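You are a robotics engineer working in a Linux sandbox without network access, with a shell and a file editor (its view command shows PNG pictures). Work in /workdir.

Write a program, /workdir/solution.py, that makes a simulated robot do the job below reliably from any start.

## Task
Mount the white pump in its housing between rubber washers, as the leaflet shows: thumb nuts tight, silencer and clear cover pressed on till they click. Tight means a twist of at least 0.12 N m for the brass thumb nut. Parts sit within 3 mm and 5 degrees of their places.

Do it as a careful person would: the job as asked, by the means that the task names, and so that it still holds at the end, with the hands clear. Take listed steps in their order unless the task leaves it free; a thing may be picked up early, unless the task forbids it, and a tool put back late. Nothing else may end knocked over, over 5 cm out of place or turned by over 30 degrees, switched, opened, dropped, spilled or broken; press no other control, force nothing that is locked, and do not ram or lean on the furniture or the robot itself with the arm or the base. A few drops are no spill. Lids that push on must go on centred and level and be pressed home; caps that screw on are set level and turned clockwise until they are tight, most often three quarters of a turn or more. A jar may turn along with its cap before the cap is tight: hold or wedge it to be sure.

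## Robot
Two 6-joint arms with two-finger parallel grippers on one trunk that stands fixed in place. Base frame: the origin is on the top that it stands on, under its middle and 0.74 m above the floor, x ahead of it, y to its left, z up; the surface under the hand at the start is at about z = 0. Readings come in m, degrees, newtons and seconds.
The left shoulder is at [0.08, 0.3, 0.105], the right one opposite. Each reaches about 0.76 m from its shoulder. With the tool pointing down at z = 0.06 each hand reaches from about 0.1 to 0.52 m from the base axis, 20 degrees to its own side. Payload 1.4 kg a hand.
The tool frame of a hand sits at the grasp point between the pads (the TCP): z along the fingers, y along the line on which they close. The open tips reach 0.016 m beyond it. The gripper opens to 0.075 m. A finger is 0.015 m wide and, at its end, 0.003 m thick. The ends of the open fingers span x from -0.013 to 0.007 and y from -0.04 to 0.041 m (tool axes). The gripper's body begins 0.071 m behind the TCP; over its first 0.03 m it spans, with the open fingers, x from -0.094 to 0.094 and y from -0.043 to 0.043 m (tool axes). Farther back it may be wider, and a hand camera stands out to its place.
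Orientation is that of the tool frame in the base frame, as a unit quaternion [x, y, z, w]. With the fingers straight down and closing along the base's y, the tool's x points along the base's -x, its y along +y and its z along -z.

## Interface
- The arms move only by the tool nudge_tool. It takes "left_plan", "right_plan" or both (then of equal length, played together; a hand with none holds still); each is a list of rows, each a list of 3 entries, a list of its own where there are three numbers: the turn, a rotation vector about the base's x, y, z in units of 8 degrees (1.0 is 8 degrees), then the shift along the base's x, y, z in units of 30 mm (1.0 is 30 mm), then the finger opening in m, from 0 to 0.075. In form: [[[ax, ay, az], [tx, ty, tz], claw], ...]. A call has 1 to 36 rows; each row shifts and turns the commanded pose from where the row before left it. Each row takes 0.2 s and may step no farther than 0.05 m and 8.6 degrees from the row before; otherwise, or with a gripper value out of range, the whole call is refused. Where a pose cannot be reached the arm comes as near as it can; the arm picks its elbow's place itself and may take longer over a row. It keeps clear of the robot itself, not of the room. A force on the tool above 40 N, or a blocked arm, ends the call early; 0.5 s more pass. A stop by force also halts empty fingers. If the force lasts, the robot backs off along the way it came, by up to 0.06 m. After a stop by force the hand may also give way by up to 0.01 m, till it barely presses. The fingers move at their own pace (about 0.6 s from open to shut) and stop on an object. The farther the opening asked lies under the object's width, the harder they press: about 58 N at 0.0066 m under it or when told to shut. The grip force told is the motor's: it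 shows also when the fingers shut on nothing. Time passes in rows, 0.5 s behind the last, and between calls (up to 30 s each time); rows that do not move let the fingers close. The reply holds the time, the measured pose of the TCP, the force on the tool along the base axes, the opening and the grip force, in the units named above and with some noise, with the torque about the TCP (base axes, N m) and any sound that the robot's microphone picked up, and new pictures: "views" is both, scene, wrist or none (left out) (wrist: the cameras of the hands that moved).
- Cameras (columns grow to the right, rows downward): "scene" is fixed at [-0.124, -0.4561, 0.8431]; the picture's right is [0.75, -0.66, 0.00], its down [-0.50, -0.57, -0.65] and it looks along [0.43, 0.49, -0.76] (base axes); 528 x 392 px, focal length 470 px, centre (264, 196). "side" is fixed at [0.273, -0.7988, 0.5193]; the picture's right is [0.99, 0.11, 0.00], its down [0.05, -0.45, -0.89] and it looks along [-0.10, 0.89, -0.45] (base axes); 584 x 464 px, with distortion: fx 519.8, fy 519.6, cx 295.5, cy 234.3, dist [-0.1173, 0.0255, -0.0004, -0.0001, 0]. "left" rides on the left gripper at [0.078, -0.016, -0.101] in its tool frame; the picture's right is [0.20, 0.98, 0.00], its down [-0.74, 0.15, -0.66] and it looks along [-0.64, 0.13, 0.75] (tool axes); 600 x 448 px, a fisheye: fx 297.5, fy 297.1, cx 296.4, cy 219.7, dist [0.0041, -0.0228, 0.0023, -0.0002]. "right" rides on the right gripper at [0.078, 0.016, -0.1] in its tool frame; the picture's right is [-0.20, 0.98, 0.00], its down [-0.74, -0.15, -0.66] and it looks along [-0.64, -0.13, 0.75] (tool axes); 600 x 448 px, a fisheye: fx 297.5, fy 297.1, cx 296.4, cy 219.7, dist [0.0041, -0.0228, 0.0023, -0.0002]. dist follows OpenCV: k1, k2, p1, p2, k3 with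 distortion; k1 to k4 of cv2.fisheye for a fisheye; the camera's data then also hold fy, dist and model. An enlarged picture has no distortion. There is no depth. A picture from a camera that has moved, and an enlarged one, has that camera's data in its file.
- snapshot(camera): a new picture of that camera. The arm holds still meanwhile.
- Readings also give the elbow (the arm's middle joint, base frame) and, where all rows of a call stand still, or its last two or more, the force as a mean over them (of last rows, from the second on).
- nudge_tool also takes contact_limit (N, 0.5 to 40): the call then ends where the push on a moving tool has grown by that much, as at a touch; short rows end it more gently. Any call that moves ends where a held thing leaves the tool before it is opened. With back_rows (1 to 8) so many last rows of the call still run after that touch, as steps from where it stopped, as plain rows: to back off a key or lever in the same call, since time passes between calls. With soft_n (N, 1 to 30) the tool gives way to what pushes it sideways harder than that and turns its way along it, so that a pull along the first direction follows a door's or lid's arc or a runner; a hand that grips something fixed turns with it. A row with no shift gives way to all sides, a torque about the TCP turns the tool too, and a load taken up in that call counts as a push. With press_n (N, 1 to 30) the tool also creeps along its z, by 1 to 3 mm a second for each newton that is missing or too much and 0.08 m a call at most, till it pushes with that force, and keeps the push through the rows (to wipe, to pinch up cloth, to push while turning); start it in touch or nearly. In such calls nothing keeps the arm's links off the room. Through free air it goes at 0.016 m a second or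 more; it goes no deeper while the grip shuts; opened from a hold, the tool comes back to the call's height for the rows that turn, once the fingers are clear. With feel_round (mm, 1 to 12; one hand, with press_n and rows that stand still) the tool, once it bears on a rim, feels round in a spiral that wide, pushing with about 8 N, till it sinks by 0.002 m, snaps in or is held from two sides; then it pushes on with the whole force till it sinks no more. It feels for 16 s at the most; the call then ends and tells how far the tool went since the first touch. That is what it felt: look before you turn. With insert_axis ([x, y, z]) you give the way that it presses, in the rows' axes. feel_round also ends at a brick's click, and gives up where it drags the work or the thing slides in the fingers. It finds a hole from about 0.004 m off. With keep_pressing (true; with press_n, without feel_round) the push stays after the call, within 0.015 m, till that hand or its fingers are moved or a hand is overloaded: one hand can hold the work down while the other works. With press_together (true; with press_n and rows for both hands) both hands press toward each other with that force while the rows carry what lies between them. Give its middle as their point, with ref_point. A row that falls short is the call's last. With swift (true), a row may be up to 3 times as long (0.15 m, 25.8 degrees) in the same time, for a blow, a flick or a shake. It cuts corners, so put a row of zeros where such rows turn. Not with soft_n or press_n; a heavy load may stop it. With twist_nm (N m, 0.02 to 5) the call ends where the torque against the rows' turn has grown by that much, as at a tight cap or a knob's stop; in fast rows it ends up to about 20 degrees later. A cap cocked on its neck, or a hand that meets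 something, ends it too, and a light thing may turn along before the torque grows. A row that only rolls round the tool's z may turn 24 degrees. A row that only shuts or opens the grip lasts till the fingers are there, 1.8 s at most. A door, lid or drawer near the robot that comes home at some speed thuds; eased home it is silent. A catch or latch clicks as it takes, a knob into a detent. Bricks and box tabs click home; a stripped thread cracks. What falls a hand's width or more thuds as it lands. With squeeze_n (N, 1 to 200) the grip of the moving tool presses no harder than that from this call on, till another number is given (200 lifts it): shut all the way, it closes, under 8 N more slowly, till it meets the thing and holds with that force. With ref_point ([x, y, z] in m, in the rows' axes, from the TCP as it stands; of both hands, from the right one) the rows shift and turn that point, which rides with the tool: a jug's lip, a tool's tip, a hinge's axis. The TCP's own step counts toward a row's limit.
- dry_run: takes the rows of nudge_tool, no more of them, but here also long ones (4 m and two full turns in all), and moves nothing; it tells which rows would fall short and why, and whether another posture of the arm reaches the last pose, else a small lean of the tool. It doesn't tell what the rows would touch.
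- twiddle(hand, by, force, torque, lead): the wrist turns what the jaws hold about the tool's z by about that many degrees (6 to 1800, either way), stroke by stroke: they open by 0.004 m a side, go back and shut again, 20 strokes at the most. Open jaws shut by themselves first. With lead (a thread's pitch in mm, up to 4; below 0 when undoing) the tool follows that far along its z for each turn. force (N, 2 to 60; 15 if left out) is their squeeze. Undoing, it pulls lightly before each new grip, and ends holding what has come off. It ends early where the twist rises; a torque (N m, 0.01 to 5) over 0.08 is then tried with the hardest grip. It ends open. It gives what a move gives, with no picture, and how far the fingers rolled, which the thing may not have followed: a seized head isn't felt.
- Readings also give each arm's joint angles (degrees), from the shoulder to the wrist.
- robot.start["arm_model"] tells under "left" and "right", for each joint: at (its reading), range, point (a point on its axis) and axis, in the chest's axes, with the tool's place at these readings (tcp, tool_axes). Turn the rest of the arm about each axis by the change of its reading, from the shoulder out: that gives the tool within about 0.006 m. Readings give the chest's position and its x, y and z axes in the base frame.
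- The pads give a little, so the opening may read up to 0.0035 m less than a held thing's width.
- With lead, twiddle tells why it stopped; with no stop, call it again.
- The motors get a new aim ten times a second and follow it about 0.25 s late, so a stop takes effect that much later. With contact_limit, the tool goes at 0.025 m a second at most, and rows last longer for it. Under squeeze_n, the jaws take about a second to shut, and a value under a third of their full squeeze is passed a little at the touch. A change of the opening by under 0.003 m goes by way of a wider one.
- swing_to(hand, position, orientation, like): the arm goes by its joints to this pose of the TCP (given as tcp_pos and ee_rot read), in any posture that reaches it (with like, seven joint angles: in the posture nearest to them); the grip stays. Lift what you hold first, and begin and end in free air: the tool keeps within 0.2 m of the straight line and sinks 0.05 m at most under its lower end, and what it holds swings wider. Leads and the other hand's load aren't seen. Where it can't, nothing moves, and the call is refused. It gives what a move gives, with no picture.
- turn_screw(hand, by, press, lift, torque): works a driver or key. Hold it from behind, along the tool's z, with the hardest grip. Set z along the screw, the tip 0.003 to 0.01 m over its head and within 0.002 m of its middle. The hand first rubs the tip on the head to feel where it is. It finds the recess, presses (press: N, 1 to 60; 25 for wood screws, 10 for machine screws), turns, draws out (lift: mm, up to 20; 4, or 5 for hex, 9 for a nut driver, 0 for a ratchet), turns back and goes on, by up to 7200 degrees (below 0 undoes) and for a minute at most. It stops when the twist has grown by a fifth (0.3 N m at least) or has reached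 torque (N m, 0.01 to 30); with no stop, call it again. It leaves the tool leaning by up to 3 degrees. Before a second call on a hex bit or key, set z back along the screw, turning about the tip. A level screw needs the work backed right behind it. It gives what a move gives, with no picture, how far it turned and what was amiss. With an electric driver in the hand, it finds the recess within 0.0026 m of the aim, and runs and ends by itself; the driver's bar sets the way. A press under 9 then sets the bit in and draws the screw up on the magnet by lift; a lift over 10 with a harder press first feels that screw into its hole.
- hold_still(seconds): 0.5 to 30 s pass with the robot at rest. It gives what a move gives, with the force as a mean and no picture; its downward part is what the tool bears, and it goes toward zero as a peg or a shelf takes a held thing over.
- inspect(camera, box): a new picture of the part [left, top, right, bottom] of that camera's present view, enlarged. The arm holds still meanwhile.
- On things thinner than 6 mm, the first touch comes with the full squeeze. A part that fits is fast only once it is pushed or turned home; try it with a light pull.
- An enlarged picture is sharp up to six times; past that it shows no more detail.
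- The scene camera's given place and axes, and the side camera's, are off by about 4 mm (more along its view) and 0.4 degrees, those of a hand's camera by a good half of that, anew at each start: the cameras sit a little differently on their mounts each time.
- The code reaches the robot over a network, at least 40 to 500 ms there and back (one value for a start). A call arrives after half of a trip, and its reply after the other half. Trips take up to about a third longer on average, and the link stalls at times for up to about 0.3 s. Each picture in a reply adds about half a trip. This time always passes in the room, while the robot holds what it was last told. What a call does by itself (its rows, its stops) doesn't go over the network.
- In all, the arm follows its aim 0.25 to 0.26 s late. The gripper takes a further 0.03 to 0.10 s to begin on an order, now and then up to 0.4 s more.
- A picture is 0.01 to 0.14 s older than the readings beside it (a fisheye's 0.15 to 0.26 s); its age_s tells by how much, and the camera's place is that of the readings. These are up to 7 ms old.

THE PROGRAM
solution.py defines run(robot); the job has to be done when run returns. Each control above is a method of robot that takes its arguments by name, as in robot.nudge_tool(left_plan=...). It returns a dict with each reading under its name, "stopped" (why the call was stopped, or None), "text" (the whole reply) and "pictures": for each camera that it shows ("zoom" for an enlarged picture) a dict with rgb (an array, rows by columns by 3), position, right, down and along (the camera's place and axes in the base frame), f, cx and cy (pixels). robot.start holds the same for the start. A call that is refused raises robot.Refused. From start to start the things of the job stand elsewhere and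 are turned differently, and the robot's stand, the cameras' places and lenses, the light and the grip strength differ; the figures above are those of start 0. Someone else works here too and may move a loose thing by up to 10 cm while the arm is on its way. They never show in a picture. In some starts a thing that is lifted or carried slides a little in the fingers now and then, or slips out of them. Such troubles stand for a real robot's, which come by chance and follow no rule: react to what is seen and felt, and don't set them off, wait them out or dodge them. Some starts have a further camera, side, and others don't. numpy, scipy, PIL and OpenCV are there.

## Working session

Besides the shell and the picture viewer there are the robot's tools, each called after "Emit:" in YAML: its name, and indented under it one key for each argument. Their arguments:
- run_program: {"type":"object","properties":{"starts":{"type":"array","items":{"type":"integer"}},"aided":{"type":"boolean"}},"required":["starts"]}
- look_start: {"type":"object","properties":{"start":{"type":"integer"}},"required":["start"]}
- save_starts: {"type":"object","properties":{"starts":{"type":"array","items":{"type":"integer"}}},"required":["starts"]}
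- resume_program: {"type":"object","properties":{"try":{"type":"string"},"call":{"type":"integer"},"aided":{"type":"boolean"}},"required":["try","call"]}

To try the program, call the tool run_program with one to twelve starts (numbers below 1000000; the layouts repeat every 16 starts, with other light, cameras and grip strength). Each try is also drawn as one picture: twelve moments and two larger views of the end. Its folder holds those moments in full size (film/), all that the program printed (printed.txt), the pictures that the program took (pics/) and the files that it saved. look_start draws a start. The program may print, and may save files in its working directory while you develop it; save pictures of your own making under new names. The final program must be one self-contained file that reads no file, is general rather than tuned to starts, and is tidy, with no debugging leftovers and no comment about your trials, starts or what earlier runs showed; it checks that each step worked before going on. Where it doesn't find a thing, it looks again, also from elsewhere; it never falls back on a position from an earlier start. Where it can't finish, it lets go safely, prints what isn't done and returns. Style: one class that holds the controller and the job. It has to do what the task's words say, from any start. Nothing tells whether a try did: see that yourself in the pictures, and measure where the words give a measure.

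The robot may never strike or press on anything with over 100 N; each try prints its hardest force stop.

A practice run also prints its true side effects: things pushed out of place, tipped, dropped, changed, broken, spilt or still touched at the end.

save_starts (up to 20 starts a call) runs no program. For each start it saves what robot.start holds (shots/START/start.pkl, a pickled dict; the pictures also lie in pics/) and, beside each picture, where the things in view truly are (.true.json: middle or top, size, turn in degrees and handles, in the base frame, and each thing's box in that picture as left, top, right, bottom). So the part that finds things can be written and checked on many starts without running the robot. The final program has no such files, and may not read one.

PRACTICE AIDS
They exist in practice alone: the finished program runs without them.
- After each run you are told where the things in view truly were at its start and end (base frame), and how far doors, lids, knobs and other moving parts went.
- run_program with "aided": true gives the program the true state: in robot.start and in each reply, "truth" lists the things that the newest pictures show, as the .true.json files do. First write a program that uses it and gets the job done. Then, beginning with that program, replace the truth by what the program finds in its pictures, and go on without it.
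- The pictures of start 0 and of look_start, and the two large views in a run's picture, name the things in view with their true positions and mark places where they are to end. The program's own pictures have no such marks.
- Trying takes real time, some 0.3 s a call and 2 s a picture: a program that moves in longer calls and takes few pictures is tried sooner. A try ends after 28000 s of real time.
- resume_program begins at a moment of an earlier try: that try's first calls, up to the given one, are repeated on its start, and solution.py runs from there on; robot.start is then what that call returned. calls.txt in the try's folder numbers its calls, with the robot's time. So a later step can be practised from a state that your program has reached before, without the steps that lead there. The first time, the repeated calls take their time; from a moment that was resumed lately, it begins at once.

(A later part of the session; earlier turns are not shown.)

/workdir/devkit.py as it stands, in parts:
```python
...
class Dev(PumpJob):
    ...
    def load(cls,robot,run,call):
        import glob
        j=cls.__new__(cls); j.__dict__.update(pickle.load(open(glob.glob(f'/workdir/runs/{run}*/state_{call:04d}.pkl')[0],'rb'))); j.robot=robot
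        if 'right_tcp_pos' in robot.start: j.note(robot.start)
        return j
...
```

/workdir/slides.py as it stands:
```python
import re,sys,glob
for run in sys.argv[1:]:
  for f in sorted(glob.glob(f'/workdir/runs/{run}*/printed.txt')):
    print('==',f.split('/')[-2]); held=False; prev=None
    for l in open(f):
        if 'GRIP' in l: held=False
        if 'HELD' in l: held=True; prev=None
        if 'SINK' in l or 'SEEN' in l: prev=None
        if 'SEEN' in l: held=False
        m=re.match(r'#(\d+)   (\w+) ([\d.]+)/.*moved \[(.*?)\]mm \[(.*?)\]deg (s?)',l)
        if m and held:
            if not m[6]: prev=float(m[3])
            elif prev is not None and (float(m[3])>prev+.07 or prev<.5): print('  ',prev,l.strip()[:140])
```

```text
#527 housing right 0.82/0.83 [-0.1  0.6 -0.2]mm [0.  0.1 0.1]deg 
#527   silencer 0.83/1.00 warm -0.87 L126 at [ 318.6 -122.6   85.6] moved [ 0.6  0.4 -1.4]mm [-0.4 -0.  -0. ]deg 
#527 SEEN silencer 0.6 []
#527 STATE == 18 mount a cover t=673 real=1464
#527 GRIP cover [ 408.7 -299.7   -0.1] right yaw 0 tilt 4 dry runs 0
#529   cover 0.81/1.00 x3 warm 0.16 L49 at [ 408.1 -301.7   -0.5] moved [-0.6 -2.1 -0.3]mm [-0.5 -0.1  0. ]deg s
#530 settle x1 [-1.2  0.2  0.1]mm [ 0.1  0.1 -0.1]deg
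#531   cover 0.79/1.00 warm 0.17 L42 at [ 408.4 -301.9   -0.6] moved [ 0.3 -0.2 -0.1]mm [ 0.1 -0.2  0. ]deg s
#533 settle x2 [-0.4 -0.5 -0. ]mm [-0.  -0.3  0.1]deg
#536   cover 0.83/0.75 warm 0.19 L31 at [ 407.1 -303.    22.7] moved [-0.3 -0.1 -0.6]mm [ 0.   0.4 -0. ]deg 
#536   cover 0.84/0.75 warm 0.23 L31 at [ 407.1 -303.    22.5] moved [-0.3 -0.1 -0.9]mm [ 0.   0.5 -0. ]deg s
#536 HELD w 0.0267 [ 4.8 -0.9 75.9]mm [0.8 4.2 0.1]deg
#538 housing right 0.63/0.86 [-1.  -0.1 -0.2]mm [-0.2  0.1  0.1]deg 
#538   cover 0.75/0.77 warm 0.16 L25 at [ 318.8 -123.9  119.4] moved [ 0.1  0.2 -0.1]mm [ 0.1 -0.1 -0. ]deg 
#538   cover 0.73/0.77 x3 warm 0.20 L26 at [ 318.8 -123.6  119.2] moved [ 0.   0.4 -0.2]mm [ 0.4  0.1 -0.2]deg s
#539 settle x1 [-1.  -0.5 -0.3]mm [-0.3 -0.1  0.1]deg
#540 housing right 0.62/0.79 [ 0.5 -0.3 -0.1]mm [ 0.   0.1 -0. ]deg 
#540   cover 0.65/0.78 warm 0.21 L30 at [ 317.6 -123.8   61.2] moved [-0.2  0.   0. ]mm [ 0.  0. -0.]deg 
#540   cover 0.64/0.77 x2 warm 0.21 L30 at [ 317.5 -123.5   61.3] moved [-0.3  0.3  0.1]mm [ 0.3  0.1 -0.2]deg s
#540 LINED x3 [-0.4 -0.9 -0.7]mm [-0.3  0.1  0. ]deg
#541 SINK to 48.4: z 52.9 [0.1 0.  1.4]mm [ 0.1 -0.2  0.1]deg strain [ 0.2  0.1 -4.5] F [0.4, 0.0, 2.7] w 0.0267 
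  #542 TEXT heard: snap
#542 SINK to 47.5: z 51.4 [-0.3  0.8 -0.1]mm [ 0.3 -0.2  0. ]deg strain [ 0.8 -0.3 -8.4] F [3.2, 3.2, 5.9] w 0.0267 CLICK
#546 housing right 0.55/0.85 [ 0.4 -0.5  0.1]mm [-0.1 -0.  -0.1]deg 
#546   cover 0.64/1.00 warm 0.20 L45 at [ 318.1 -122.6   52.4] moved [ 0.1  0.2 -1.1]mm [ 0.3 -0.3  0. ]deg 
#546 SEEN cover 0.9 []
The pump is mounted.
#546 STATE == 19 take the hands clear t=698 real=1511
calls 548 pics 133 real 1514 cpu 50

start 47: the program ran to its end; ended at 715 s after 455 calls; force stops 0; side effects: none; picture: runs/022_start47/film.png
truly, at the start (base frame, m): thick rubber washer middle [0.189, 0.143, 0.01], turned -84.0 degrees; thick rubber washer middle [0.194, 0.102, 0.01], turned -84.0 degrees; thick rubber washer middle [0.199, 0.06, 0.01], turned -84.0 degrees; thick rubber washer middle [0.231, 0.148, 0.01], turned -84.0 degrees; thick rubber washer middle [0.236, 0.107, 0.01], turned -84.0 degrees; thick rubber washer middle [0.24, 0.065, 0.01], turned -84.0 degrees; white pump middle [0.345, 0.054, 0.012], turned -69.0 degrees; brass thumb nut middle [0.165, -0.103, 0.006], turned 139.0 degrees; brass thumb nut middle [0.25, -0.254, 0.006], turned -119.0 degrees; brass thumb nut middle [0.244, -0.327, 0.006], turned -99.0 degrees; blue silencer middle [0.251, -0.436, 0.008], turned -56.0 degrees; clear pump cover middle [0.386, -0.31, 0.036], turned 109.0 degrees; black pump housing middle [0.32, -0.12, 0.056], turned -90.0 degrees; leaflet middle [0.614, -0.12, 0.133], turned -90.0 degrees; yellow washer carrier middle [0.215, 0.104, 0.006], turned -84.0 degrees
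truly, at the end (base frame, m): thick rubber washer middle [0.299, -0.157, 0.075], turned -66.0 degrees; thick rubber washer middle [0.363, -0.12, 0.075], turned -128.0 degrees; thick rubber washer middle [0.298, -0.083, 0.063], turned -113.0 degrees; thick rubber washer middle [0.298, -0.083, 0.075], turned -23.0 degrees; thick rubber washer middle [0.298, -0.157, 0.063], turned -86.0 degrees; thick rubber washer middle [0.363, -0.12, 0.063], turned -117.0 degrees; white pump middle [0.33, -0.12, 0.079], turned -90.0 degrees; brass thumb nut middle [0.298, -0.082, 0.085], turned 90.0 degrees; brass thumb nut middle [0.363, -0.12, 0.085], turned -141.0 degrees; brass thumb nut middle [0.298, -0.157, 0.085], turned -108.0 degrees; blue silencer middle [0.32, -0.12, 0.093], turned 11.0 degrees; clear pump cover middle [0.32, -0.12, 0.087], turned 145.0 degrees; black pump housing middle [0.32, -0.12, 0.056], turned -90.0 degrees; yellow washer carrier middle [0.214, 0.105, 0.006], turned -84.0 degrees
ilencer 0.67/0.56 x3 warm -0.73 L19 at [ 334.8 -114.9   95.3] moved [ 0.1  0.1 -0.1]mm [-0.3  0.1  0. ]deg s
#429 LINED x4 [-0.1 -0.4  0.2]mm [-0.1 -0.1 -0.2]deg
  #430 TEXT heard: snap
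#430 SINK to 81.8: z 84.9 [-0.2  0.6 -0.1]mm [ 0.2 -0.1 -0.1]deg strain [ 0.2 -0.5 -3.1] F [1.5, 2.4, 2.1] w 0.015 CLICK
#434 housing right 0.83/0.83 [ 0.1 -0.3 -0. ]mm [ 0.2 -0.1  0.1]deg 
#434   silencer 0.78/1.00 warm -0.95 L63 at [ 334.9 -115.1   84.3] moved [ 0.  -0.5 -2.7]mm [ 0.2  0.1 -0. ]deg 
#434 SEEN silencer -0.7 []
#434 STATE == 18 mount a cover t=684 real=1436
#434 GRIP cover [ 399.1 -309.     3.4] right yaw -2 tilt 10 dry runs 0
#436   cover 0.80/1.00 x3 warm 0.19 L47 at [ 401.3 -305.2   -0.2] moved [ 2.2  3.7 -3.6]mm [ 0.  -0.1  0. ]deg s
#437 settle x1 [-0.4 -0.4  3.2]mm [ 0.2 -0.6  0.2]deg
#438   cover 0.78/0.92 warm 0.21 L44 at [ 400.9 -305.6   -0.4] moved [-0.4 -0.4 -0.2]mm [-0.1  0.2 -0. ]deg s
#440 settle x2 [-0.3  0.1 -0.1]mm [ 0.2 -0.   0.1]deg
#443   cover 0.82/0.69 warm 0.21 L34 at [ 398.9 -306.7   24. ] moved [ 0.2  0.2 -0.2]mm [ 0.2  0.2 -0.3]deg 
#443   cover 0.82/0.69 warm 0.21 L34 at [ 398.9 -306.7   23.9] moved [ 0.2  0.2 -0.3]mm [ 0.3  0.2 -0.3]deg s
#443 HELD w 0.0269 [10.4 -0.3 74.5]mm [ 0.1 10.1 -1.3]deg
#445 housing right 0.68/0.84 [-1.1  0.2 -0.5]mm [-0.   0.1  0.2]deg 
#445   cover 0.70/0.77 warm 0.15 L33 at [ 335.6 -114.1  120.6] moved [-0.   0.2 -0.1]mm [ 0.1  0.  -0.1]deg 
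#445   cover 0.71/0.77 x3 warm 0.15 L33 at [ 335.5 -114.   120.6] moved [-0.   0.2 -0.1]mm [ 0.2  0.1 -0.2]deg s
#447 settle x2 [-0.8  0.  -2.1]mm [-0.1  0.4  0.1]deg
#448 housing right 0.62/0.77 [ 0.3 -0.4 -0.1]mm [-0.1  0.   0. ]deg 
#448   cover 0.63/0.78 warm 0.24 L34 at [ 333.3 -115.2   59.6] moved [-0.   0.2 -0. ]mm [ 0.1  0.  -0.1]deg 
#448   cover 0.66/0.78 x2 warm 0.18 L34 at [ 333.2 -114.9   59.5] moved [-0.1  0.6 -0.1]mm [ 0.5  0.2 -0.6]deg s
#448 LINED x4 [-1.4 -0.7 -2.3]mm [-0.1  0.4  0. ]deg
#449 SINK to 48.4: z 52.2 [0.7 1.4 0.7]mm [-0.2 -0.2  0.1]deg strain [-0.5 -1.6 -3.8] F [2.3, 0.1, 0.9] w 0.0269 
  #450 TEXT heard: snap
#450 SINK to 47.5: z 51.3 [ 0.   0.7 -0.2]mm [ 0.2 -0.4 -0. ]deg strain [ 0.1 -2.  -7.5] F [1.4, 1.1, 0.3] w 0.0269 CLICK
#454 housing right 0.56/0.82 [-0.1 -0.7  0. ]mm [0.3 0.1 0. ]deg 
#454   cover 0.64/1.00 warm 0.19 L49 at [ 334.6 -114.4   51.9] moved [-0.1  0.1 -1.6]mm [ 0.5 -0.4 -0. ]deg 
#454 SEEN cover 0.4 []
The pump is mounted.
#454 STATE == 19 take the hands clear t=710 real=1474
calls 456 pics 133 real 1476 cpu 45

start 45: the program ran to its end; ended at 767 s after 455 calls; force stops 0; side effects: none; picture: runs/022_start45/film.png
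truly, at the start (base frame, m): thick rubber washer middle [0.148, 0.006, 0.01], turned 66.0 degrees; thick rubber washer middle [0.129, -0.057, 0.01], turned -103.0 degrees; thick rubber washer middle [0.128, -0.103, 0.01], turned 2.0 degrees; thick rubber washer middle [0.199, -0.025, 0.01], turned -104.0 degrees; thick rubber washer middle [0.189, -0.066, 0.01], turned -104.0 degrees; thick rubber washer middle [0.179, -0.106, 0.01], turned -104.0 degrees; white pump middle [0.395, -0.018, 0.012], turned -48.0 degrees; brass thumb nut middle [0.203, -0.329, 0.006], turned -113.0 degrees; brass thumb nut middle [0.195, -0.447, 0.006], turned -128.0 degrees; brass thumb nut middle [0.201, -0.515, 0.006], turned 75.0 degrees; blue silencer middle [0.114, -0.421, 0.008], turned 51.0 degrees; clear pump cover middle [0.372, -0.5, 0.036], turned 84.0 degrees; black pump housing middle [0.32, -0.22, 0.056], turned -90.0 degrees; leaflet middle [0.618, -0.279, 0.133], turned -89.0 degrees; yellow washer carrier middle [0.169, -0.061, 0.006], turned -104.0 degrees
truly, at the end (base frame, m): thick rubber washer middle [0.297, -0.183, 0.075], turned 20.0 degrees; thick rubber washer middle [0.299, -0.257, 0.075], turned -91.0 degrees; thick rubber washer middle [0.299, -0.257, 0.063], turned -55.0 degrees; thick rubber washer middle [0.362, -0.22, 0.075], turned -148.0 degrees; thick rubber washer middle [0.298, -0.184, 0.063], turned -134.0 degrees; thick rubber washer middle [0.362, -0.22, 0.063], turned -143.0 degrees; white pump middle [0.33, -0.22, 0.079], turned -89.0 degrees; brass thumb nut middle [0.363, -0.219, 0.085], turned -114.0 degrees; brass thumb nut middle [0.298, -0.183, 0.085], turned -96.0 degrees; brass thumb nut middle [0.299, -0.258, 0.085],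 turned 94.0 degrees; blue silencer middle [0.32, -0.221, 0.093], turned 69.0 degrees; clear pump cover middle [0.32, -0.22, 0.087], turned 132.0 degrees; black pump housing middle [0.32, -0.22, 0.056], turned -89.0 degrees; leaflet middle [0.618, -0.279, 0.133], turned -89.0 degrees; yellow washer carrier middle [0.17, -0.064, 0.006], turned -105.0 degrees
cer 0.42/0.77 x3 warm -0.96 L65 at [ 332.7 -217.1   96.3] moved [-3.9 -2.7  1.6]mm [  3.9 -10.5   0.4]deg s
#429 LINED x5 [ 0.3  0.  -0.6]mm [ 0.1 -0.1 -0.1]deg
  #430 TEXT heard: snap
#430 SINK to 81.8: z 85.5 [ 0.2 -0.   0.5]mm [ 0.1 -0.1  0. ]deg strain [-0.2  0.1 -3.7] F [1.3, 0.1, 3.9] w 0.0151 CLICK
#434 housing right 0.79/0.82 [ 0.4  0.3 -0.3]mm [ 0.2 -0.  -0. ]deg 
#434   silencer 0.78/1.00 warm -1.23 L101 at [ 336.4 -214.9   85. ] moved [-0.  -0.5 -2. ]mm [ 0.1 -0.2  0. ]deg 
#434 SEEN silencer 0.0 []
#434 STATE == 18 mount a cover t=734 real=1601
#434 GRIP cover [ 395.7 -493.6    0.8] right yaw -30 tilt 7 dry runs 0
#436   cover 0.82/1.00 x3 warm -0.13 L46 at [ 397.4 -495.6    3.3] moved [ 1.7 -2.   2.5]mm [-0.8 -0.1  0. ]deg s
#437 settle x1 [-1.3  0.7 -0.3]mm [-0.  -0.2 -0.1]deg
#438   cover 0.80/0.98 warm -0.14 L44 at [ 397.7 -495.8    3.5] moved [ 0.3 -0.2  0.2]mm [-0.1 -0.4  0. ]deg s
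#440 settle x2 [ 0.1 -0.4  1.4]mm [-0.2 -0.2  0.1]deg
#443   cover 0.81/0.73 warm -0.18 L33 at [ 397.4 -497.2   30.4] moved [-0.8  0.3 -0.2]mm [ 0.3  0.4 -0. ]deg 
#443   cover 0.80/0.73 x2 warm -0.18 L33 at [ 397.3 -497.3   30.4] moved [-0.9  0.2 -0.2]mm [0.2 0.5 0.1]deg s
#443 HELD w 0.0267 [ 9.  -0.7 75.9]mm [ -1.3   6.9 -30. ]deg
#445 housing right 0.62/0.83 [-0.3 -0.7 -0.4]mm [-0.   0.2 -0. ]deg 
#445   cover 0.71/0.79 warm -0.18 L29 at [ 335.6 -214.5  115.9] moved [0.1 0.2 0. ]mm [ 0.1 -0.1 -0. ]deg 
#445   cover 0.71/0.80 x3 warm -0.18 L29 at [ 335.5 -214.2  116. ] moved [0.1 0.5 0.1]mm [ 0.5 -0.1 -0.3]deg s
#447 settle x2 [-0.1 -0.6 -2.3]mm [-0.2  0.4 -0. ]deg
#448 housing right 0.55/0.76 [0.  0.5 0.1]mm [-0.1  0.1  0.1]deg 
#448   cover 0.59/0.79 warm -0.16 L32 at [ 335.2 -215.3   59.6] moved [0.1 0.2 0. ]mm [ 0.1 -0.1 -0.1]deg 
#448   cover 0.61/0.80 x3 warm -0.16 L32 at [ 335.3 -214.4   59.4] moved [ 0.2  1.1 -0.2]mm [ 0.9 -0.  -0.7]deg s
#448 LINED x4 [-1.1 -0.8 -2.3]mm [-0.2  0.4 -0. ]deg
#449 SINK to 48.4: z 52.8 [0.9 0.7 1.3]mm [ 0.  -0.2  0. ]deg strain [-0.6 -0.6 -4.4] F [7.6, 2.2, 5.2] w 0.0267 
  #450 TEXT heard: snap
#450 SINK to 47.5: z 51.6 [0.8 0.5 0.1]mm [ 0.2 -0.4  0. ]deg strain [-0.9 -0.9 -8.5] F [3.3, 0.2, 5.1] w 0.0267 CLICK
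#454 housing right 0.51/0.82 [-1.3 -0.9  0. ]mm [ 0.4 -0.3 -0. ]deg 
#454   cover 0.64/1.00 warm -0.14 L49 at [ 335.8 -214.4   52. ] moved [-0.4  0.1 -1.5]mm [ 0.7 -0.4 -0. ]deg 
#454 SEEN cover 0.5 []
The pump is mounted.
#454 STATE == 19 take the hands clear t=763 real=1646
calls 456 pics 138 real 1648 cpu 44

start 46: the program ran to its end; ended at 807 s after 531 calls; force stops 0; side effects: none; picture: runs/022_start46/film.png
truly, at the start (base frame, m): thick rubber washer middle [0.181, 0.198, 0.01], turned -99.0 degrees; thick rubber washer middle [0.214, 0.146, 0.01], turned -62.0 degrees; thick rubber washer middle [0.234, 0.109, 0.01], turned -62.0 degrees; thick rubber washer middle [0.231, 0.203, 0.01], turned -62.0 degrees; thick rubber washer middle [0.251, 0.166, 0.01], turned -62.0 degrees; thick rubber washer middle [0.271, 0.129, 0.01], turned -62.0 degrees; white pump middle [0.538, 0.185, 0.012], turned -70.0 degrees; brass thumb nut middle [0.193, -0.104, 0.006], turned 175.0 degrees; brass thumb nut middle [0.165, -0.153, 0.006], turned -115.0 degrees; brass thumb nut middle [0.244, -0.193, 0.006], turned -64.0 degrees; blue silencer middle [0.146, -0.262, 0.008], turned 10.0 degrees; clear pump cover middle [0.382, -0.257, 0.036], turned -82.0 degrees; yellow washer carrier middle [0.233, 0.156, 0.006], turned -62.0 degrees; leaflet middle [0.6, -0.099, 0.133], turned -90.0 degrees; black pump housing middle [0.32, -0.02, 0.056], turned -90.0 degrees
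truly, at the end (base frame, m): thick rubber washer middle [0.3, -0.058, 0.075], turned -52.0 degrees; thick rubber washer middle [0.3, -0.057, 0.063], turned -146.0 degrees; thick rubber washer middle [0.363, -0.02, 0.063], turned -115.0 degrees; thick rubber washer middle [0.298, 0.016, 0.075], turned -77.0 degrees; thick rubber washer middle [0.363, -0.02, 0.075], turned 14.0 degrees; thick rubber washer middle [0.298, 0.016, 0.063], turned -72.0 degrees; white pump middle [0.331, -0.02, 0.079], turned -89.0 degrees; brass thumb nut middle [0.363, -0.019, 0.085], turned 126.0 degrees; brass thumb nut middle [0.299, -0.058, 0.085], turned -141.0 degrees; brass thumb nut middle [0.298, 0.017, 0.085], turned -90.0 degrees; blue silencer middle [0.321, -0.02, 0.093], turned -11.0 degrees; clear pump cover middle [0.32, -0.02, 0.087], turned -44.0 degrees; yellow washer carrier middle [0.232, 0.158, 0.006], turned -62.0 degrees; black pump housing middle [0.32, -0.02, 0.056], turned -89.0 degrees
261    2]
#507 GRIP cover [ 332.3 -261.5    2.4] right yaw 8 tilt 14 dry runs 0
#509   cover 0.79/1.00 x3 warm 0.15 L39 at [ 333.  -261.5    0.3] moved [ 0.7 -0.  -2. ]mm [-0.2  0.4 -0. ]deg s
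#510 settle x1 [-0.2  0.4  0.6]mm [-0.  -0.3  0.1]deg
#511   cover 0.75/0.89 warm 0.17 L36 at [ 332.9 -261.4   -0. ] moved [-0.1  0.1 -0.4]mm [-0.1  0.1 -0. ]deg s
#512 settle x1 [ 0.3 -0.3  0.8]mm [ 0.2  0.1 -0.1]deg
#515   cover 0.81/0.68 warm 0.15 L27 at [ 332.1 -262.4   25.1] moved [-0.   0.1 -0.4]mm [ 0.2  0.1 -0.3]deg 
#515   cover 0.82/0.68 warm 0.15 L27 at [ 332.1 -262.4   25. ] moved [-0.   0.1 -0.5]mm [ 0.2  0.2 -0.3]deg s
#515 HELD w 0.027 [15.9 -0.8 75.5]mm [ 1.7 14.3  7.9]deg
#517 housing right 0.65/0.82 [-0.9 -0.2 -0.9]mm [-0.2  0.2  0.2]deg 
#517   cover 0.66/0.80 warm 0.12 L33 at [320.6 -20.1 115.9] moved [-0.   0.1 -0. ]mm [ 0.1  0.  -0.1]deg 
#517   cover 0.66/0.79 x2 warm 0.15 L33 at [321.  -18.5 116. ] moved [0.4 1.7 0. ]mm [ 1.6 -0.3 -1.1]deg s
#519 settle x2 [-0.6 -0.8 -2.3]mm [-0.2  0.2  0.3]deg
#520 housing right 0.63/0.77 [-0.2 -0.  -0.1]mm [-0.2  0.1  0.1]deg 
#520   cover 0.59/0.79 warm 0.15 L34 at [319.2 -20.8  59.7] moved [0.  0.1 0. ]mm [ 0.1 -0.  -0.1]deg 
#520   cover 0.64/0.80 x3 warm 0.15 L34 at [319.5 -18.6  59.4] moved [ 0.2  2.3 -0.2]mm [ 1.9 -0.  -1.7]deg s
#521 settle x1 [ 0.6  0.5 -0.9]mm [ 0.3 -0.3  0. ]deg
#522 housing right 0.64/0.76 [-0.   0.2 -0.2]mm [ 0.  -0.1  0. ]deg 
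#522   cover 0.62/0.80 warm 0.18 L34 at [320.9 -19.1  61.1] moved [-0.1  0.   0. ]mm [ 0.   0.1 -0.1]deg 
#522   cover 0.62/0.79 warm 0.18 L34 at [320.9 -19.   61.1] moved [-0.2  0.1  0. ]mm [ 0.1  0.2 -0.2]deg s
#522 LINED x6 [ 0.2  0.7 -0.8]mm [ 0.3 -0.1 -0. ]deg
#523 SINK to 48.4: z 53.1 [0.6 0.8 1.6]mm [ 0.4 -0.4 -0.1]deg strain [-0.2 -0.3 -4.6] F [2.5, 1.5, 1.0] w 0.027 
#524 SINK to 47.5: z 51.9 [0.5 1.3 0.4]mm [ 0.6 -0.4 -0. ]deg strain [-0.1 -0.7 -8.9] F [-5.0, -4.9, -2.1] w 0.027 
#525 SINK to 47.5: z 51.6 [0.7 1.  0.1]mm [ 0.5 -0.4  0. ]deg strain [ -0.3  -1.1 -13. ] F [-1.7, -1.1, 1.7] w 0.027 
  #526 TEXT heard: snap
#526 SINK to 47.5: z 50.7 [ 0.4  0.3 -0.8]mm [ 0.2 -0.3 -0.1]deg strain [ -0.3  -1.  -16.2] F [-1.1, -1.9, 1.7] w 0.027 CLICK
#530 housing right 0.53/0.79 [-1.5 -1.   0.2]mm [ 0.4 -0.4 -0. ]deg 
#530   cover 0.65/0.93 warm 0.15 L40 at [320.6 -19.1  51.6] moved [-0.3  0.4 -1.9]mm [ 0.8 -0.4  0. ]deg 
#530 SEEN cover 0.1 []
The pump is mounted.
#530 STATE == 19 take the hands clear t=802 real=1547
calls 532 pics 137 real 1551 cpu 51

start 48: the program ran to its end; ended at 919 s after 445 calls; force stops 0; side effects: none; picture: runs/022_start48/film.png
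truly, at the start (base frame, m): thick rubber washer middle [0.292, 0.201, 0.01], turned -112.0 degrees; thick rubber washer middle [0.276, 0.162, 0.01], turned -112.0 degrees; thick rubber washer middle [0.26, 0.123, 0.01], turned -112.0 degrees; thick rubber washer middle [0.331, 0.185, 0.01], turned -112.0 degrees; thick rubber washer middle [0.314, 0.146, 0.01], turned -112.0 degrees; thick rubber washer middle [0.298, 0.107, 0.01], turned -112.0 degrees; white pump middle [0.443, 0.236, 0.012], turned -65.0 degrees; brass thumb nut middle [0.148, -0.051, 0.006], turned -119.0 degrees; brass thumb nut middle [0.189, -0.22, 0.006], turned -72.0 degrees; brass thumb nut middle [0.172, -0.174, 0.006], turned -70.0 degrees; blue silencer middle [0.148, -0.232, 0.008], turned -144.0 degrees; clear pump cover middle [0.377, -0.216, 0.036], turned 46.0 degrees; yellow washer carrier middle [0.295, 0.154, 0.006], turned -112.0 degrees; black pump housing middle [0.32, -0.02, 0.056], turned -90.0 degrees; leaflet middle [0.614, -0.02, 0.133], turned -90.0 degrees
truly, at the end (base frame, m): thick rubber washer middle [0.299, -0.057, 0.075], turned -36.0 degrees; thick rubber washer middle [0.363, -0.019, 0.075], turned -125.0 degrees; thick rubber washer middle [0.298, 0.017, 0.063], turned -117.0 degrees; thick rubber washer middle [0.298, 0.017, 0.075], turned -137.0 degrees; thick rubber washer middle [0.299, -0.057, 0.063], turned -29.0 degrees; thick rubber washer middle [0.363, -0.019, 0.063], turned 111.0 degrees; white pump middle [0.315, -0.029, 0.079], turned 151.0 degrees; brass thumb nut middle [0.363, -0.019, 0.085], turned 174.0 degrees; brass thumb nut middle [0.299, -0.058, 0.085], turned -60.0 degrees; brass thumb nut middle [0.298, 0.017, 0.085],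 turned -125.0 degrees; blue silencer middle [0.321, -0.02, 0.093], turned -104.0 degrees; clear pump cover middle [0.32, -0.02, 0.087], turned 78.0 degrees; yellow washer carrier middle [0.296, 0.157, 0.006], turned -112.0 degrees; black pump housing middle [0.32, -0.02, 0.056], turned -89.0 degrees
 0. -0.]deg 
#418   silencer 0.66/0.56 x3 warm -0.86 L17 at [328.1 -26.3  94.8] moved [ 0.1  0.1 -0.1]mm [-0.1  0.2 -0. ]deg s
#418 LINED x8 [ 0.3  0.3 -0.4]mm [ 0.   0.1 -0.2]deg
  #419 TEXT heard: snap
#419 SINK to 81.8: z 85.2 [ 0.1 -0.4  0.2]mm [ 0.4 -0.5 -0.2]deg strain [ 0.1  0.6 -3.4] F [2.8, 2.3, 2.3] w 0.0148 CLICK
#423 housing right 0.81/0.84 [-0.  -0.1 -0.2]mm [ 0.  -0.1 -0.1]deg 
#423   silencer 0.74/1.00 warm -0.94 L62 at [328.1 -26.7  86. ] moved [ 0.4  0.  -1. ]mm [ 0.1 -0.1 -0. ]deg 
#423 SEEN silencer 1.0 []
#423 STATE == 18 mount a cover t=877 real=1610
#423 GRIP cover [ 379.5 -224.2    1.5] right yaw 13 tilt 10 dry runs 0
#425   cover 0.80/1.00 x3 warm 0.25 L37 at [ 380.8 -225.4   -0.1] moved [ 1.3 -1.2 -1.6]mm [-0.5 -0.6  0. ]deg s
#426 settle x1 [-0.5  0.   1.9]mm [-0.2 -0.3 -0.2]deg
#427   cover 0.78/0.92 warm 0.23 L35 at [ 380.9 -225.3   -0.3] moved [ 0.1  0.1 -0.3]mm [-0.1  0.1 -0. ]deg s
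#430 settle x3 [-0.8 -0.4 -1.5]mm [-0.   0.1  0.1]deg
#433   cover 0.82/0.68 warm 0.26 L28 at [ 378.6 -226.7   24.3] moved [-0.3  0.  -0.2]mm [ 0.   0.3 -0.1]deg 
#433   cover 0.82/0.68 warm 0.26 L28 at [ 378.6 -226.7   24.2] moved [-0.3 -0.  -0.2]mm [-0.   0.4 -0.1]deg s
#433 HELD w 0.0268 [10.5 -0.7 74.3]mm [ 1.8 10.2 13.4]deg
#435 housing right 0.67/0.83 [-0.5  0.2  0.1]mm [0.  0.  0.1]deg 
#435   cover 0.69/0.77 warm 0.21 L30 at [328.4 -25.2 120. ] moved [-0.1  0.1 -0. ]mm [ 0.1  0.  -0. ]deg 
#435   cover 0.69/0.77 x3 warm 0.24 L30 at [328.3 -24.9 120. ] moved [-0.1  0.3 -0. ]mm [ 0.4  0.1 -0.4]deg s
#437 settle x2 [-0.8 -0.4 -0. ]mm [-0.1  0.1  0.1]deg
#438 housing right 0.68/0.77 [-0.1 -0.7 -0.4]mm [-0.2  0.2  0. ]deg 
#438   cover 0.63/0.77 warm 0.22 L28 at [326.6 -27.2  61.2] moved [-0.   0.1  0. ]mm [ 0.  0. -0.]deg 
#438   cover 0.64/0.77 x2 warm 0.18 L28 at [326.5 -26.9  61.3] moved [-0.2  0.4  0.2]mm [ 0.4  0.1 -0.4]deg s
#438 LINED x4 [-1.  -0.5 -0.7]mm [-0.1  0.3  0.2]deg
#439 SINK to 48.4: z 52.4 [-0.2 -0.5  0.9]mm [ 0.2 -0.3  0.1]deg strain [ 0.6  0.8 -4. ] F [2.6, 3.0, 2.1] w 0.0268 
  #440 TEXT heard: snap
#440 SINK to 47.5: z 51.0 [ 0.6  0.2 -0.5]mm [ 0.5 -0.5  0. ]deg strain [ 0.7  1.3 -7.4] F [2.3, 3.4, 5.7] w 0.0268 CLICK
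#444 housing right 0.56/0.81 [-0.9 -0.8 -0.2]mm [ 0.4 -0.4 -0. ]deg 
#444   cover 0.64/0.96 warm 0.20 L40 at [327.4 -26.3  51.8] moved [-0.3  0.3 -1.7]mm [ 0.8 -0.5  0. ]deg 
#444 SEEN cover 0.3 []
The pump is mounted.
#444 STATE == 19 take the hands clear t=913 real=1660
calls 446 pics 132 real 1663 cpu 45
```

```bash
cd /workdir
grep -E "STATE|GRIP|HELD|TEXT|stopped|^[a-zA-Z]|settle" runs/022_start42/printed.txt | awk '/STATE == 4/,0' | cut -c1-190 | head -50
```

```text
#48 STATE == 4 mount a washer t=63 real=260
#48 GRIP washer [237.3 105.1   6.1] right yaw 66 tilt 0 dry runs 0
#55 settle x3 [ 0.7  1.2 -0.2]mm [ 1.5 -0.8 -0. ]deg
#57 settle x1 [ 0.1 -0.7 -1. ]mm [ 0.2  0.1 -0. ]deg
#60 HELD w 0.0171 [-0.7 -0.1 15.9]mm [-0.2 -0.8 66.3]deg
#65 settle x3 [-0.2 -1.8 -4.5]mm [-0.   0.  -0.5]deg
  #67 TEXT right hand out of reach, approached as far as the arm can: row 1 (row 1: joint 4 at its end (1 is at the shoulder); short by 0.007 m and 1.0 degrees)
#69 settle x3 [-1.3  1.2 -1.9]mm [ 0.  -0.2  0.1]deg
  #71 TEXT right hand out of reach, approached as far as the arm can: row 1 (row 1: joint 4 at its end (1 is at the shoulder); short by 0.006 m and 1.0 degrees)
#73 settle x3 [-0.5  0.1 -1.6]mm [ 0.  -0.4  0.1]deg
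#76 settle x2 [ 0.4  0.1 -1.1]mm [ 0.4 -0.2 -0. ]deg
  #83 TEXT right hand out of reach, approached as far as the arm can: row 1 (row 1: joint 4 at its end (1 is at the shoulder); short by 0.01 m and 1.0 degrees)
#85 settle x3 [-4.2 -2.5  0.1]mm [0.1 0.2 0. ]deg
  #87 TEXT right hand out of reach, approached as far as the arm can: row 1 (row 1: joint 4 at its end (1 is at the shoulder); short by 0.006 m and 0.0 degrees)
#89 settle x3 [-2.2 -0.7 -2.7]mm [-0.   0.2  0.1]deg
  #91 TEXT right hand out of reach, approached as far as the arm can: row 1 (row 1: joint 4 at its end (1 is at the shoulder); short by 0.006 m and 0.0 degrees)
#93 settle x3 [-0.8 -0.5 -1.7]mm [ 0.1 -0.1  0.1]deg
  #98 TEXT right hand out of reach, approached as far as the arm can: row 1 (row 1: joint 4 at its end (1 is at the shoulder); short by 0.005 m and 0.0 degrees)
#100 settle x1 [-0.2 -0.4 -0.1]mm [ 0.1 -0.2  0.1]deg
  #107 TEXT right hand out of reach, approached as far as the arm can: row 1 (row 1: joint 4 at its end (1 is at the shoulder); short by 0.009 m and 0.0 degrees)
#109 settle x3 [-0.4 -1.7  2.4]mm [ 0.4 -0.4 -0.1]deg
#116 STATE == 5 mount a washer t=150 real=502
#116 GRIP washer [195.4 106.3   6.1] left yaw -55 tilt 0 dry runs 0
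  #117 TEXT right hand out of reach, approached as far as the arm can: row 1 (row 1: joint 4 at its end (1 is at the shoulder); short by 0.01 m and 2.0 degrees)
#120 settle x1 [-0.5  1.3  0.6]mm [0.2 0.2 0.1]deg
#122 settle x1 [-0.3 -0.4 -0.2]mm [-0.   0.  -0.3]deg
#125 HELD w 0.0177 [-0.4 -0.1 16.6]mm [  0.1   0.  -55.1]deg
  #126 TEXT left hand out of reach, approached as far as the arm can: row 9 (row 9: the arm would meet the other arm; short by 0.014 m and 0.0 degrees)
  #128 TEXT left hand out of reach, approached as far as the arm can: row 1 (row 1: the arm would meet the other arm; short by 0.011 m and 0.0 degrees)
  #129 TEXT left hand out of reach, approached as far as the arm can: row 1 (row 1: the arm would meet the other arm; short by 0.009 m and 0.0 degrees)
  #130 TEXT left hand out of reach, approached as far as the arm can: row 1 (row 1: the arm would meet the other arm; short by 0.011 m and 0.0 degrees)
#130 settle x3 [-77.3  67.7  38.2]mm [-1.1 -0.7 -3.5]deg
  #132 TEXT left hand out of reach, approached as far as the arm can: row 1 (row 1: the arm would meet the other arm; short by 0.011 m and 0.0 degrees)
  #133 TEXT left hand out of reach, approached as far as the arm can: row 1 (row 1: the arm would meet the other arm; short by 0.009 m and 0.0 degrees)
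  #134 TEXT left hand out of reach, approached as far as the arm can: row 1 (row 1: the arm would meet the other arm; short by 0.012 m and 0.0 degrees)
#134 settle x3 [-77.   67.6  38.1]mm [-1.  -0.6 -3.5]deg
  #136 TEXT left hand out of reach, approached as far as the arm can: row 1 (row 1: the arm would meet the other arm; short by 0.011 m and 0.0 degrees)
  #137 TEXT left hand out of reach, approached as far as the arm can: row 1 (row 1: the arm would meet the other arm; short by 0.009 m and 0.0 degrees)
  #138 TEXT left hand out of reach, approached as far as the arm can: row 1 (row 1: the arm would meet the other arm; short by 0.012 m and 0.0 degrees)
#138 settle x3 [-76.9  67.5  38. ]mm [-1.  -0.6 -3.5]deg
  #140 TEXT left hand out of reach, approached as far as the arm can: row 1 (row 1: the arm would meet the other arm; short by 0.011 m and 0.0 degrees)
  #141 TEXT left hand out of reach, approached as far as the arm can: row 1 (row 1: the arm would meet the other arm; short by 0.01 m and 0.0 degrees)
  #142 TEXT left hand out of reach, approached as far as the arm can: row 1 (row 1: the arm would meet the other arm; short by 0.011 m and 0.0 degrees)
#142 settle x3 [-76.8  67.5  38. ]mm [-1.  -0.6 -3.5]deg
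  #144 TEXT left hand out of reach, approached as far as the arm can: row 1 (row 1: the arm would meet the other arm; short by 0.011 m and 0.0 degrees)
  #145 TEXT left hand out of reach, approached as far as the arm can: row 1 (row 1: the arm would meet the other arm; short by 0.009 m and 0.0 degrees)
  #146 TEXT left hand out of reach, approached as far as the arm can: row 1 (row 1: the arm would meet the other arm; short by 0.01 m and 0.0 degrees)
#146 settle x3 [-76.8  67.5  38. ]mm [-0.9 -0.6 -3.5]deg
  #148 TEXT left hand out of reach, approached as far as the arm can: row 1 (row 1: the arm would meet the other arm; short by 0.011 m and 0.0 degrees)
  #149 TEXT left hand out of reach, approached as far as the arm can: row 1 (row 1: the arm would meet the other arm; short by 0.01 m and 0.0 degrees)
```

View /workdir/runs/022_start42/film.png

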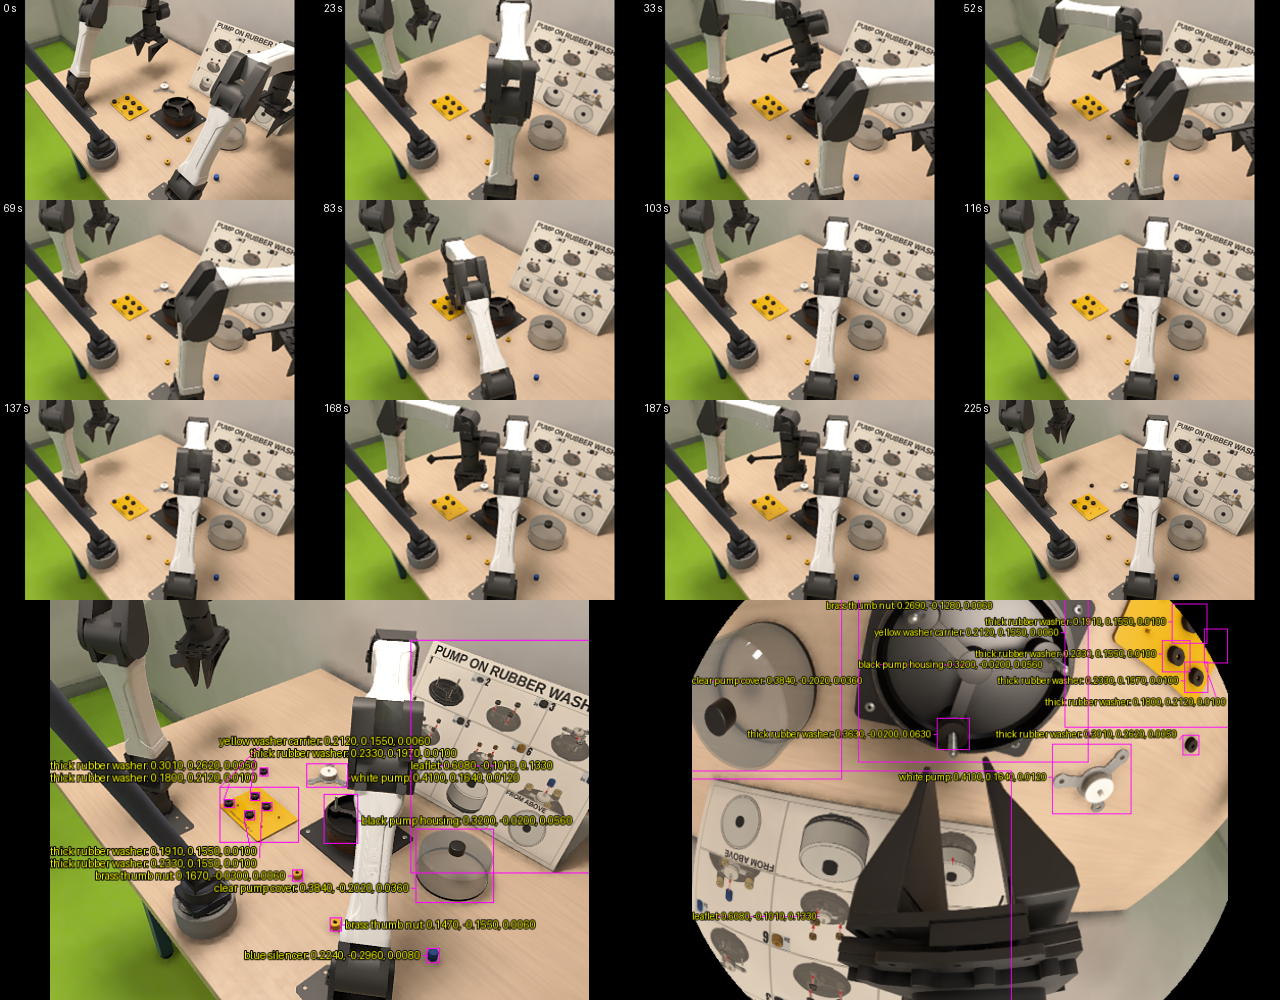

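```bash
cd /workdir && python - <<'E'
import pickle,numpy as np,glob
np.set_printoptions(linewidth=200,suppress=True,precision=2)
L=pickle.load(open('/workdir/runs/022_start42/log.pkl','rb'))
m=L[0][2]['arm_model']['right']; print(m['range'])
for i in list(range(61,72))+list(range(110,119))+[126]:
    n,kw,r=L[i]
    if n!='nudge_tool': print(i,n); continue
    h='right' if 'right_plan' in kw else 'left'; P=kw[h+'_plan']
    print(i,h,len(P),'rows',np.sum([p[1] for p in P],0)*30,np.sum([p[0] for p in P],0)*8,'t',r['t'],r[h+'_tcp_pos'],r[h+'_joint angles'],r['stopped'])
print(L[117][2]['text'][:900]); print({k:v for k,v in L[117][2].items() if not k.startswith(('left','right','text','pic'))})
print(L[67][2]['text'][:500])
E
grep -h "out of reach" runs/02[012]*/printed.txt | sed 's/.*TEXT//; s/row [0-9]*//g; s/short by.*//' | sort | uniq -c; grep -c "out of reach" runs/02[012]*/printed.txt
```

```text
[[-148.0, 173.0], [-88.0, 118.0], [0.0, 0.0], [2.0, 175.0], [-88.0, 88.0], [2.0, 178.0], [-118.0, 118.0]]
61 right 15 rows [ 136.92 -140.15   69.64] [  2.1    5.27 -37.63] t 91.7 [0.3671, -0.0041, 0.1297] [42.4, 41.2, 0.0, 46.5, 84.4, 88.6, 9.7] None
62 inspect
63 right 3 rows [ -6.69  -4.66 -17.79] [-2.73  3.94 -2.25] t 93.6 [0.3666, -0.0069, 0.1127] [41.7, 43.2, 0.0, 47.3, 84.6, 88.1, 11.5] None
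64 right 2 rows [-5.33 -0.19 -0.6 ] [-0.9   0.88  0.26] t 94.7 [0.3615, -0.0073, 0.1079] [42.1, 43.3, 0.0, 48.4, 84.7, 88.0, 12.0] None
65 right 2 rows [-1.13 -0.31  2.36] [-0.24  0.11  0.22] t 95.7 [0.3597, -0.0096, 0.1074] [42.1, 42.9, 0.0, 49.2, 84.8, 88.1, 12.1] None
66 inspect
67 right 2 rows [-1.56  0.89  4.84] [0.17 0.02 0.61] t 97.3 [0.3596, -0.0096, 0.1074] [42.1, 42.9, 0.0, 49.2, 84.8, 88.1, 12.1] None
68 right 2 rows [-1.3   1.16  3.38] [ 0.18 -0.    0.49] t 98.4 [0.356, -0.0089, 0.1084] [42.5, 42.5, 0.0, 49.8, 84.8, 88.1, 12.1] None
69 right 2 rows [ 2.3  -0.71  2.3 ] [ 0.19 -0.13 -0.12] t 99.5 [0.3586, -0.009, 0.1104] [42.3, 42.5, 0.0, 49.2, 84.8, 88.1, 11.9] None
70 inspect
71 right 2 rows [ 2.35 -2.69  1.94] [-0.12  0.31 -0.19] t 100.9 [0.3583, -0.0082, 0.1112] [42.3, 42.4, 0.0, 49.1, 84.8, 88.1, 12.0] None
110 inspect
111 right 7 rows [  0.32   0.94 -16.67] [-0.46  0.52 -0.03] t 143.6 [0.3584, -0.0092, 0.0986] [42.2, 43.1, 0.0, 51.0, 83.4, 88.0, 11.6] None
112 right 9 rows [  0.88   0.51 -21.82] [ 0.62 -0.83 -0.02] t 146.1 [0.358, -0.0096, 0.0783] [42.2, 41.1, 0.0, 58.9, 76.7, 88.1, 12.0] None
113 right 3 rows [-1.3  -0.7   1.98] [-0.74  0.87 -0.25] t 147.3 [0.3581, -0.0104, 0.0805] [42.1, 42.0, 0.0, 57.1, 78.4, 88.1, 12.1] None
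114 right 3 rows [0. 0. 0.] [0. 0. 0.] t 148.8 [0.3533, -0.013, 0.0809] [42.3, 42.0, 0.0, 57.1, 79.7, 88.1, 12.2] None
115 right 5 rows [-0.11 -0.91 35.47] [ 0.85 -0.77 -0.15] t 150.5 [0.3598, -0.0078, 0.1112] [42.2, 42.5, 0.0, 48.8, 84.7, 88.1, 12.2] None
116 inspect
117 right 23 rows [ -63.14 -416.1    63.39] [  0.96  -9.47 -56.56] t 151.7 [0.3604, -0.0078, 0.1146] [42.4, 42.3, 0.0, 48.5, 84.8, 88.2, 11.2] None
118 left 28 rows [ -68.02 -315.74 -111.11] [  1.81   8.67 -84.6 ] t 158.0 [0.2017, 0.1152, 0.0575] [53.7, 4.1, 0.0, 116.1, 60.7, 90.7, -3.7] None
126 left 19 rows [107.92 -93.43  71.8 ] [-0.5  -0.02  4.61] t 168.0 [0.2259, 0.0867, 0.1483] [53.2, 9.6, 0.0, 88.9, 81.7, 91.0, -3.0] None
t: 151.7
left_tcp_pos: [0.2667, 0.4322, 0.167]
left_ee_rot: [-0.235, 0.969, 0.028, 0.066]
left_ft_force: [-0.7, -0.4, 0.0]
left_ft_torque: [0.02, 0.01, -0.04]
left_grip_width: 0.075
left_grasp_force: 0.1
left_joint angles: [-31.4, -3.0, 0.0, 97.2, 77.7, 90.7, -4.1]
left_elbow: [0.0651, 0.3031, 0.3691]
right_tcp_pos: [0.3604, -0.0078, 0.1146]
right_ee_rot: [-0.269, 0.962, 0.031, 0.027]
right_ft_force: [-0.3, 0.2, -2.5]
right_ft_torque: [0.2, -0.25, -0.02]
right_grip_width: 0.027
right_grasp_force: 0.0
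right_joint angles: [42.4, 42.3, 0.0, 48.5, 84.8, 88.2, 11.2]
right_elbow: [0.2061, -0.1672, 0.2999]
right hand out of reach, approached as far as the arm can: row 1 (row 1: joint 4 at its end (1 is at the shoulder); short by 0.01 m and 2.0 degrees)
right joints allow a turn about the tool's z of: [110.0, -130.0]
chest position: [-0.0001, 0.0, 0.1049]
chest axes: [[1.0, 0.0, 0.0], [0.0, 1.0,
{'stopped': None, 't': 151.7, 'chest position': [-0.0001, 0.0, 0.1049], 'chest axes': [[1.0, 0.0, 0.0], [0.0, 1.0, 0.0], [0.0, 0.0, 1.0]]}
t: 97.3
left_tcp_pos: [0.2668, 0.4323, 0.1671]
left_ee_rot: [-0.235, 0.969, 0.028, 0.066]
left_ft_force: [0.8, 0.3, 0.5]
left_ft_torque: [-0.01, 0.05, -0.03]
left_grip_width: 0.075
left_grasp_force: 0.0
left_joint angles: [-31.4, -3.0, 0.0, 97.1, 77.7, 90.7, -4.1]
left_elbow: [0.0651, 0.3031, 0.3691]
right_tcp_pos: [0.3596, -0.0096, 0.1074]
right_ee_rot: [-0.259, 0.965, 0.027, 0.017]
right_ft_force: [2.6, 1.7, 0.9]
right_ft_torque: [0.22, -0.23, -0.01]
right_grip_width: 0.0171
right_grasp_force:
      1  left hand out of reach, approached as far as the arm can:  (: joint 4 at its end (1 is at the shoulder); 
     26  left hand out of reach, approached as far as the arm can:  (: the arm would meet the other arm; 
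      8  right hand out of reach, approached as far as the arm can:  (: joint 4 at its end (1 is at the shoulder); 
      3  right hand out of reach, approached as far as the arm can:  (: the arm would meet the robot's body; 
runs/020_start29/printed.txt:0
runs/020_start30/printed.txt:0
runs/021_start18/printed.txt:0
runs/021_start19/printed.txt:3
runs/021_start23/printed.txt:0
runs/021_start27/printed.txt:0
runs/022_start33/printed.txt:0
runs/022_start36/printed.txt:0
runs/022_start37/printed.txt:0
runs/022_start38/printed.txt:0
runs/022_start40/printed.txt:0
runs/022_start41/printed.txt:0
runs/022_start42/printed.txt:34
runs/022_start44/printed.txt:0
runs/022_start45/printed.txt:0
runs/022_start46/printed.txt:0
runs/022_start47/printed.txt:0
runs/022_start48/printed.txt:1
```

```bash
cd /workdir && for d in runs/022_*; do echo "== ${d#runs/022_}: $(grep -E '^[a-zA-Z]|TEXT heard: [^s]|FAILED|stopped' $d/printed.txt | grep -v 'torque grew\|^calls\|pump is mounted' | cut -c1-110 | tr '\n' '|' | cut -c1-400)"; echo "     catches $(grep -c 'SINK to 81.9' $d/printed.txt) strokes $(grep -E 'stroke' $d/printed.txt | awk '{printf "%s", ($0~/TORQUE/)?"T":($0~/LEFT/)?"L":"."}') $(grep -h 'lacking' $d/printed.txt | wc -l) looks"; done; python slides.py 022 | grep -v "washer 0.[345]" | cut -c1-130
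```

```text
== start33: 
     catches 0 strokes .........TT.........TT.........TT 4 looks
== start36: 
     catches 1 strokes ..........TT.........TT..........TT 2 looks
== start37: 
     catches 0 strokes ..........TT..........TT..........TT 3 looks
== start38: 
     catches 0 strokes .........TT.........TT..........TT 5 looks
== start40: 
     catches 0 strokes .........TTT..........TT..........TT 2 looks
== start41: mount a nut: the nut is not where it was|
     catches 2 strokes .........TT..........TT.........TT 7 looks
== start42: REFUSED nudge_tool row 1 steps farther than a row can; nothing moved|Stopped: row 1 steps farther than a row can; nothing moved. Not done: mount a washer, mount a washer, mount a |
     catches 4 strokes  3 looks
== start44: 
     catches 0 strokes .........TT.........TT.........TT 4 looks
== start45: mount a washer: the fingers do not get about the washer|mount a silencer: the fingers do not get about the silencer|
     catches 0 strokes .........TTTTT.........TT.........TT 3 looks
== start46: mount a cover: the cover is not where it was|
     catches 0 strokes .........TT.........TT.........TT 3 looks
== start47: 
     catches 0 strokes .........TTT.........TT.........TT 2 looks
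== start48: 
     catches 0 strokes .........TT.........TT..........TT 3 looks
== 022_start33
== 022_start36
   0.39 #122   washer 0.27/0.78 x3 warm 0.10 L10 at [302.3 -64.   92.7] moved [-2.3 -0.6  2.1]mm [-3.4  3.1 -0. ]deg s
== 022_start37
== 022_start38
== 022_start40
   0.5 #490   cover 0.67/0.78 x3 warm 0.22 L23 at [ 317.6 -122.7  116. ] moved [-0.3  0.2 -2.5]mm [ 0.4 -0.1 -0.1]deg s
== 022_start41
== 022_start42
== 022_start44
== 022_start45
== 022_start46
== 022_start47
   0.49 #110   washer 0.29/0.77 x3 warm 0.24 L12 at [ 316.3 -154.   104.3] moved [ 2.4 -0.9 -1.5]mm [ 1.2 -3.  -0.2]deg s
== 022_start48
```

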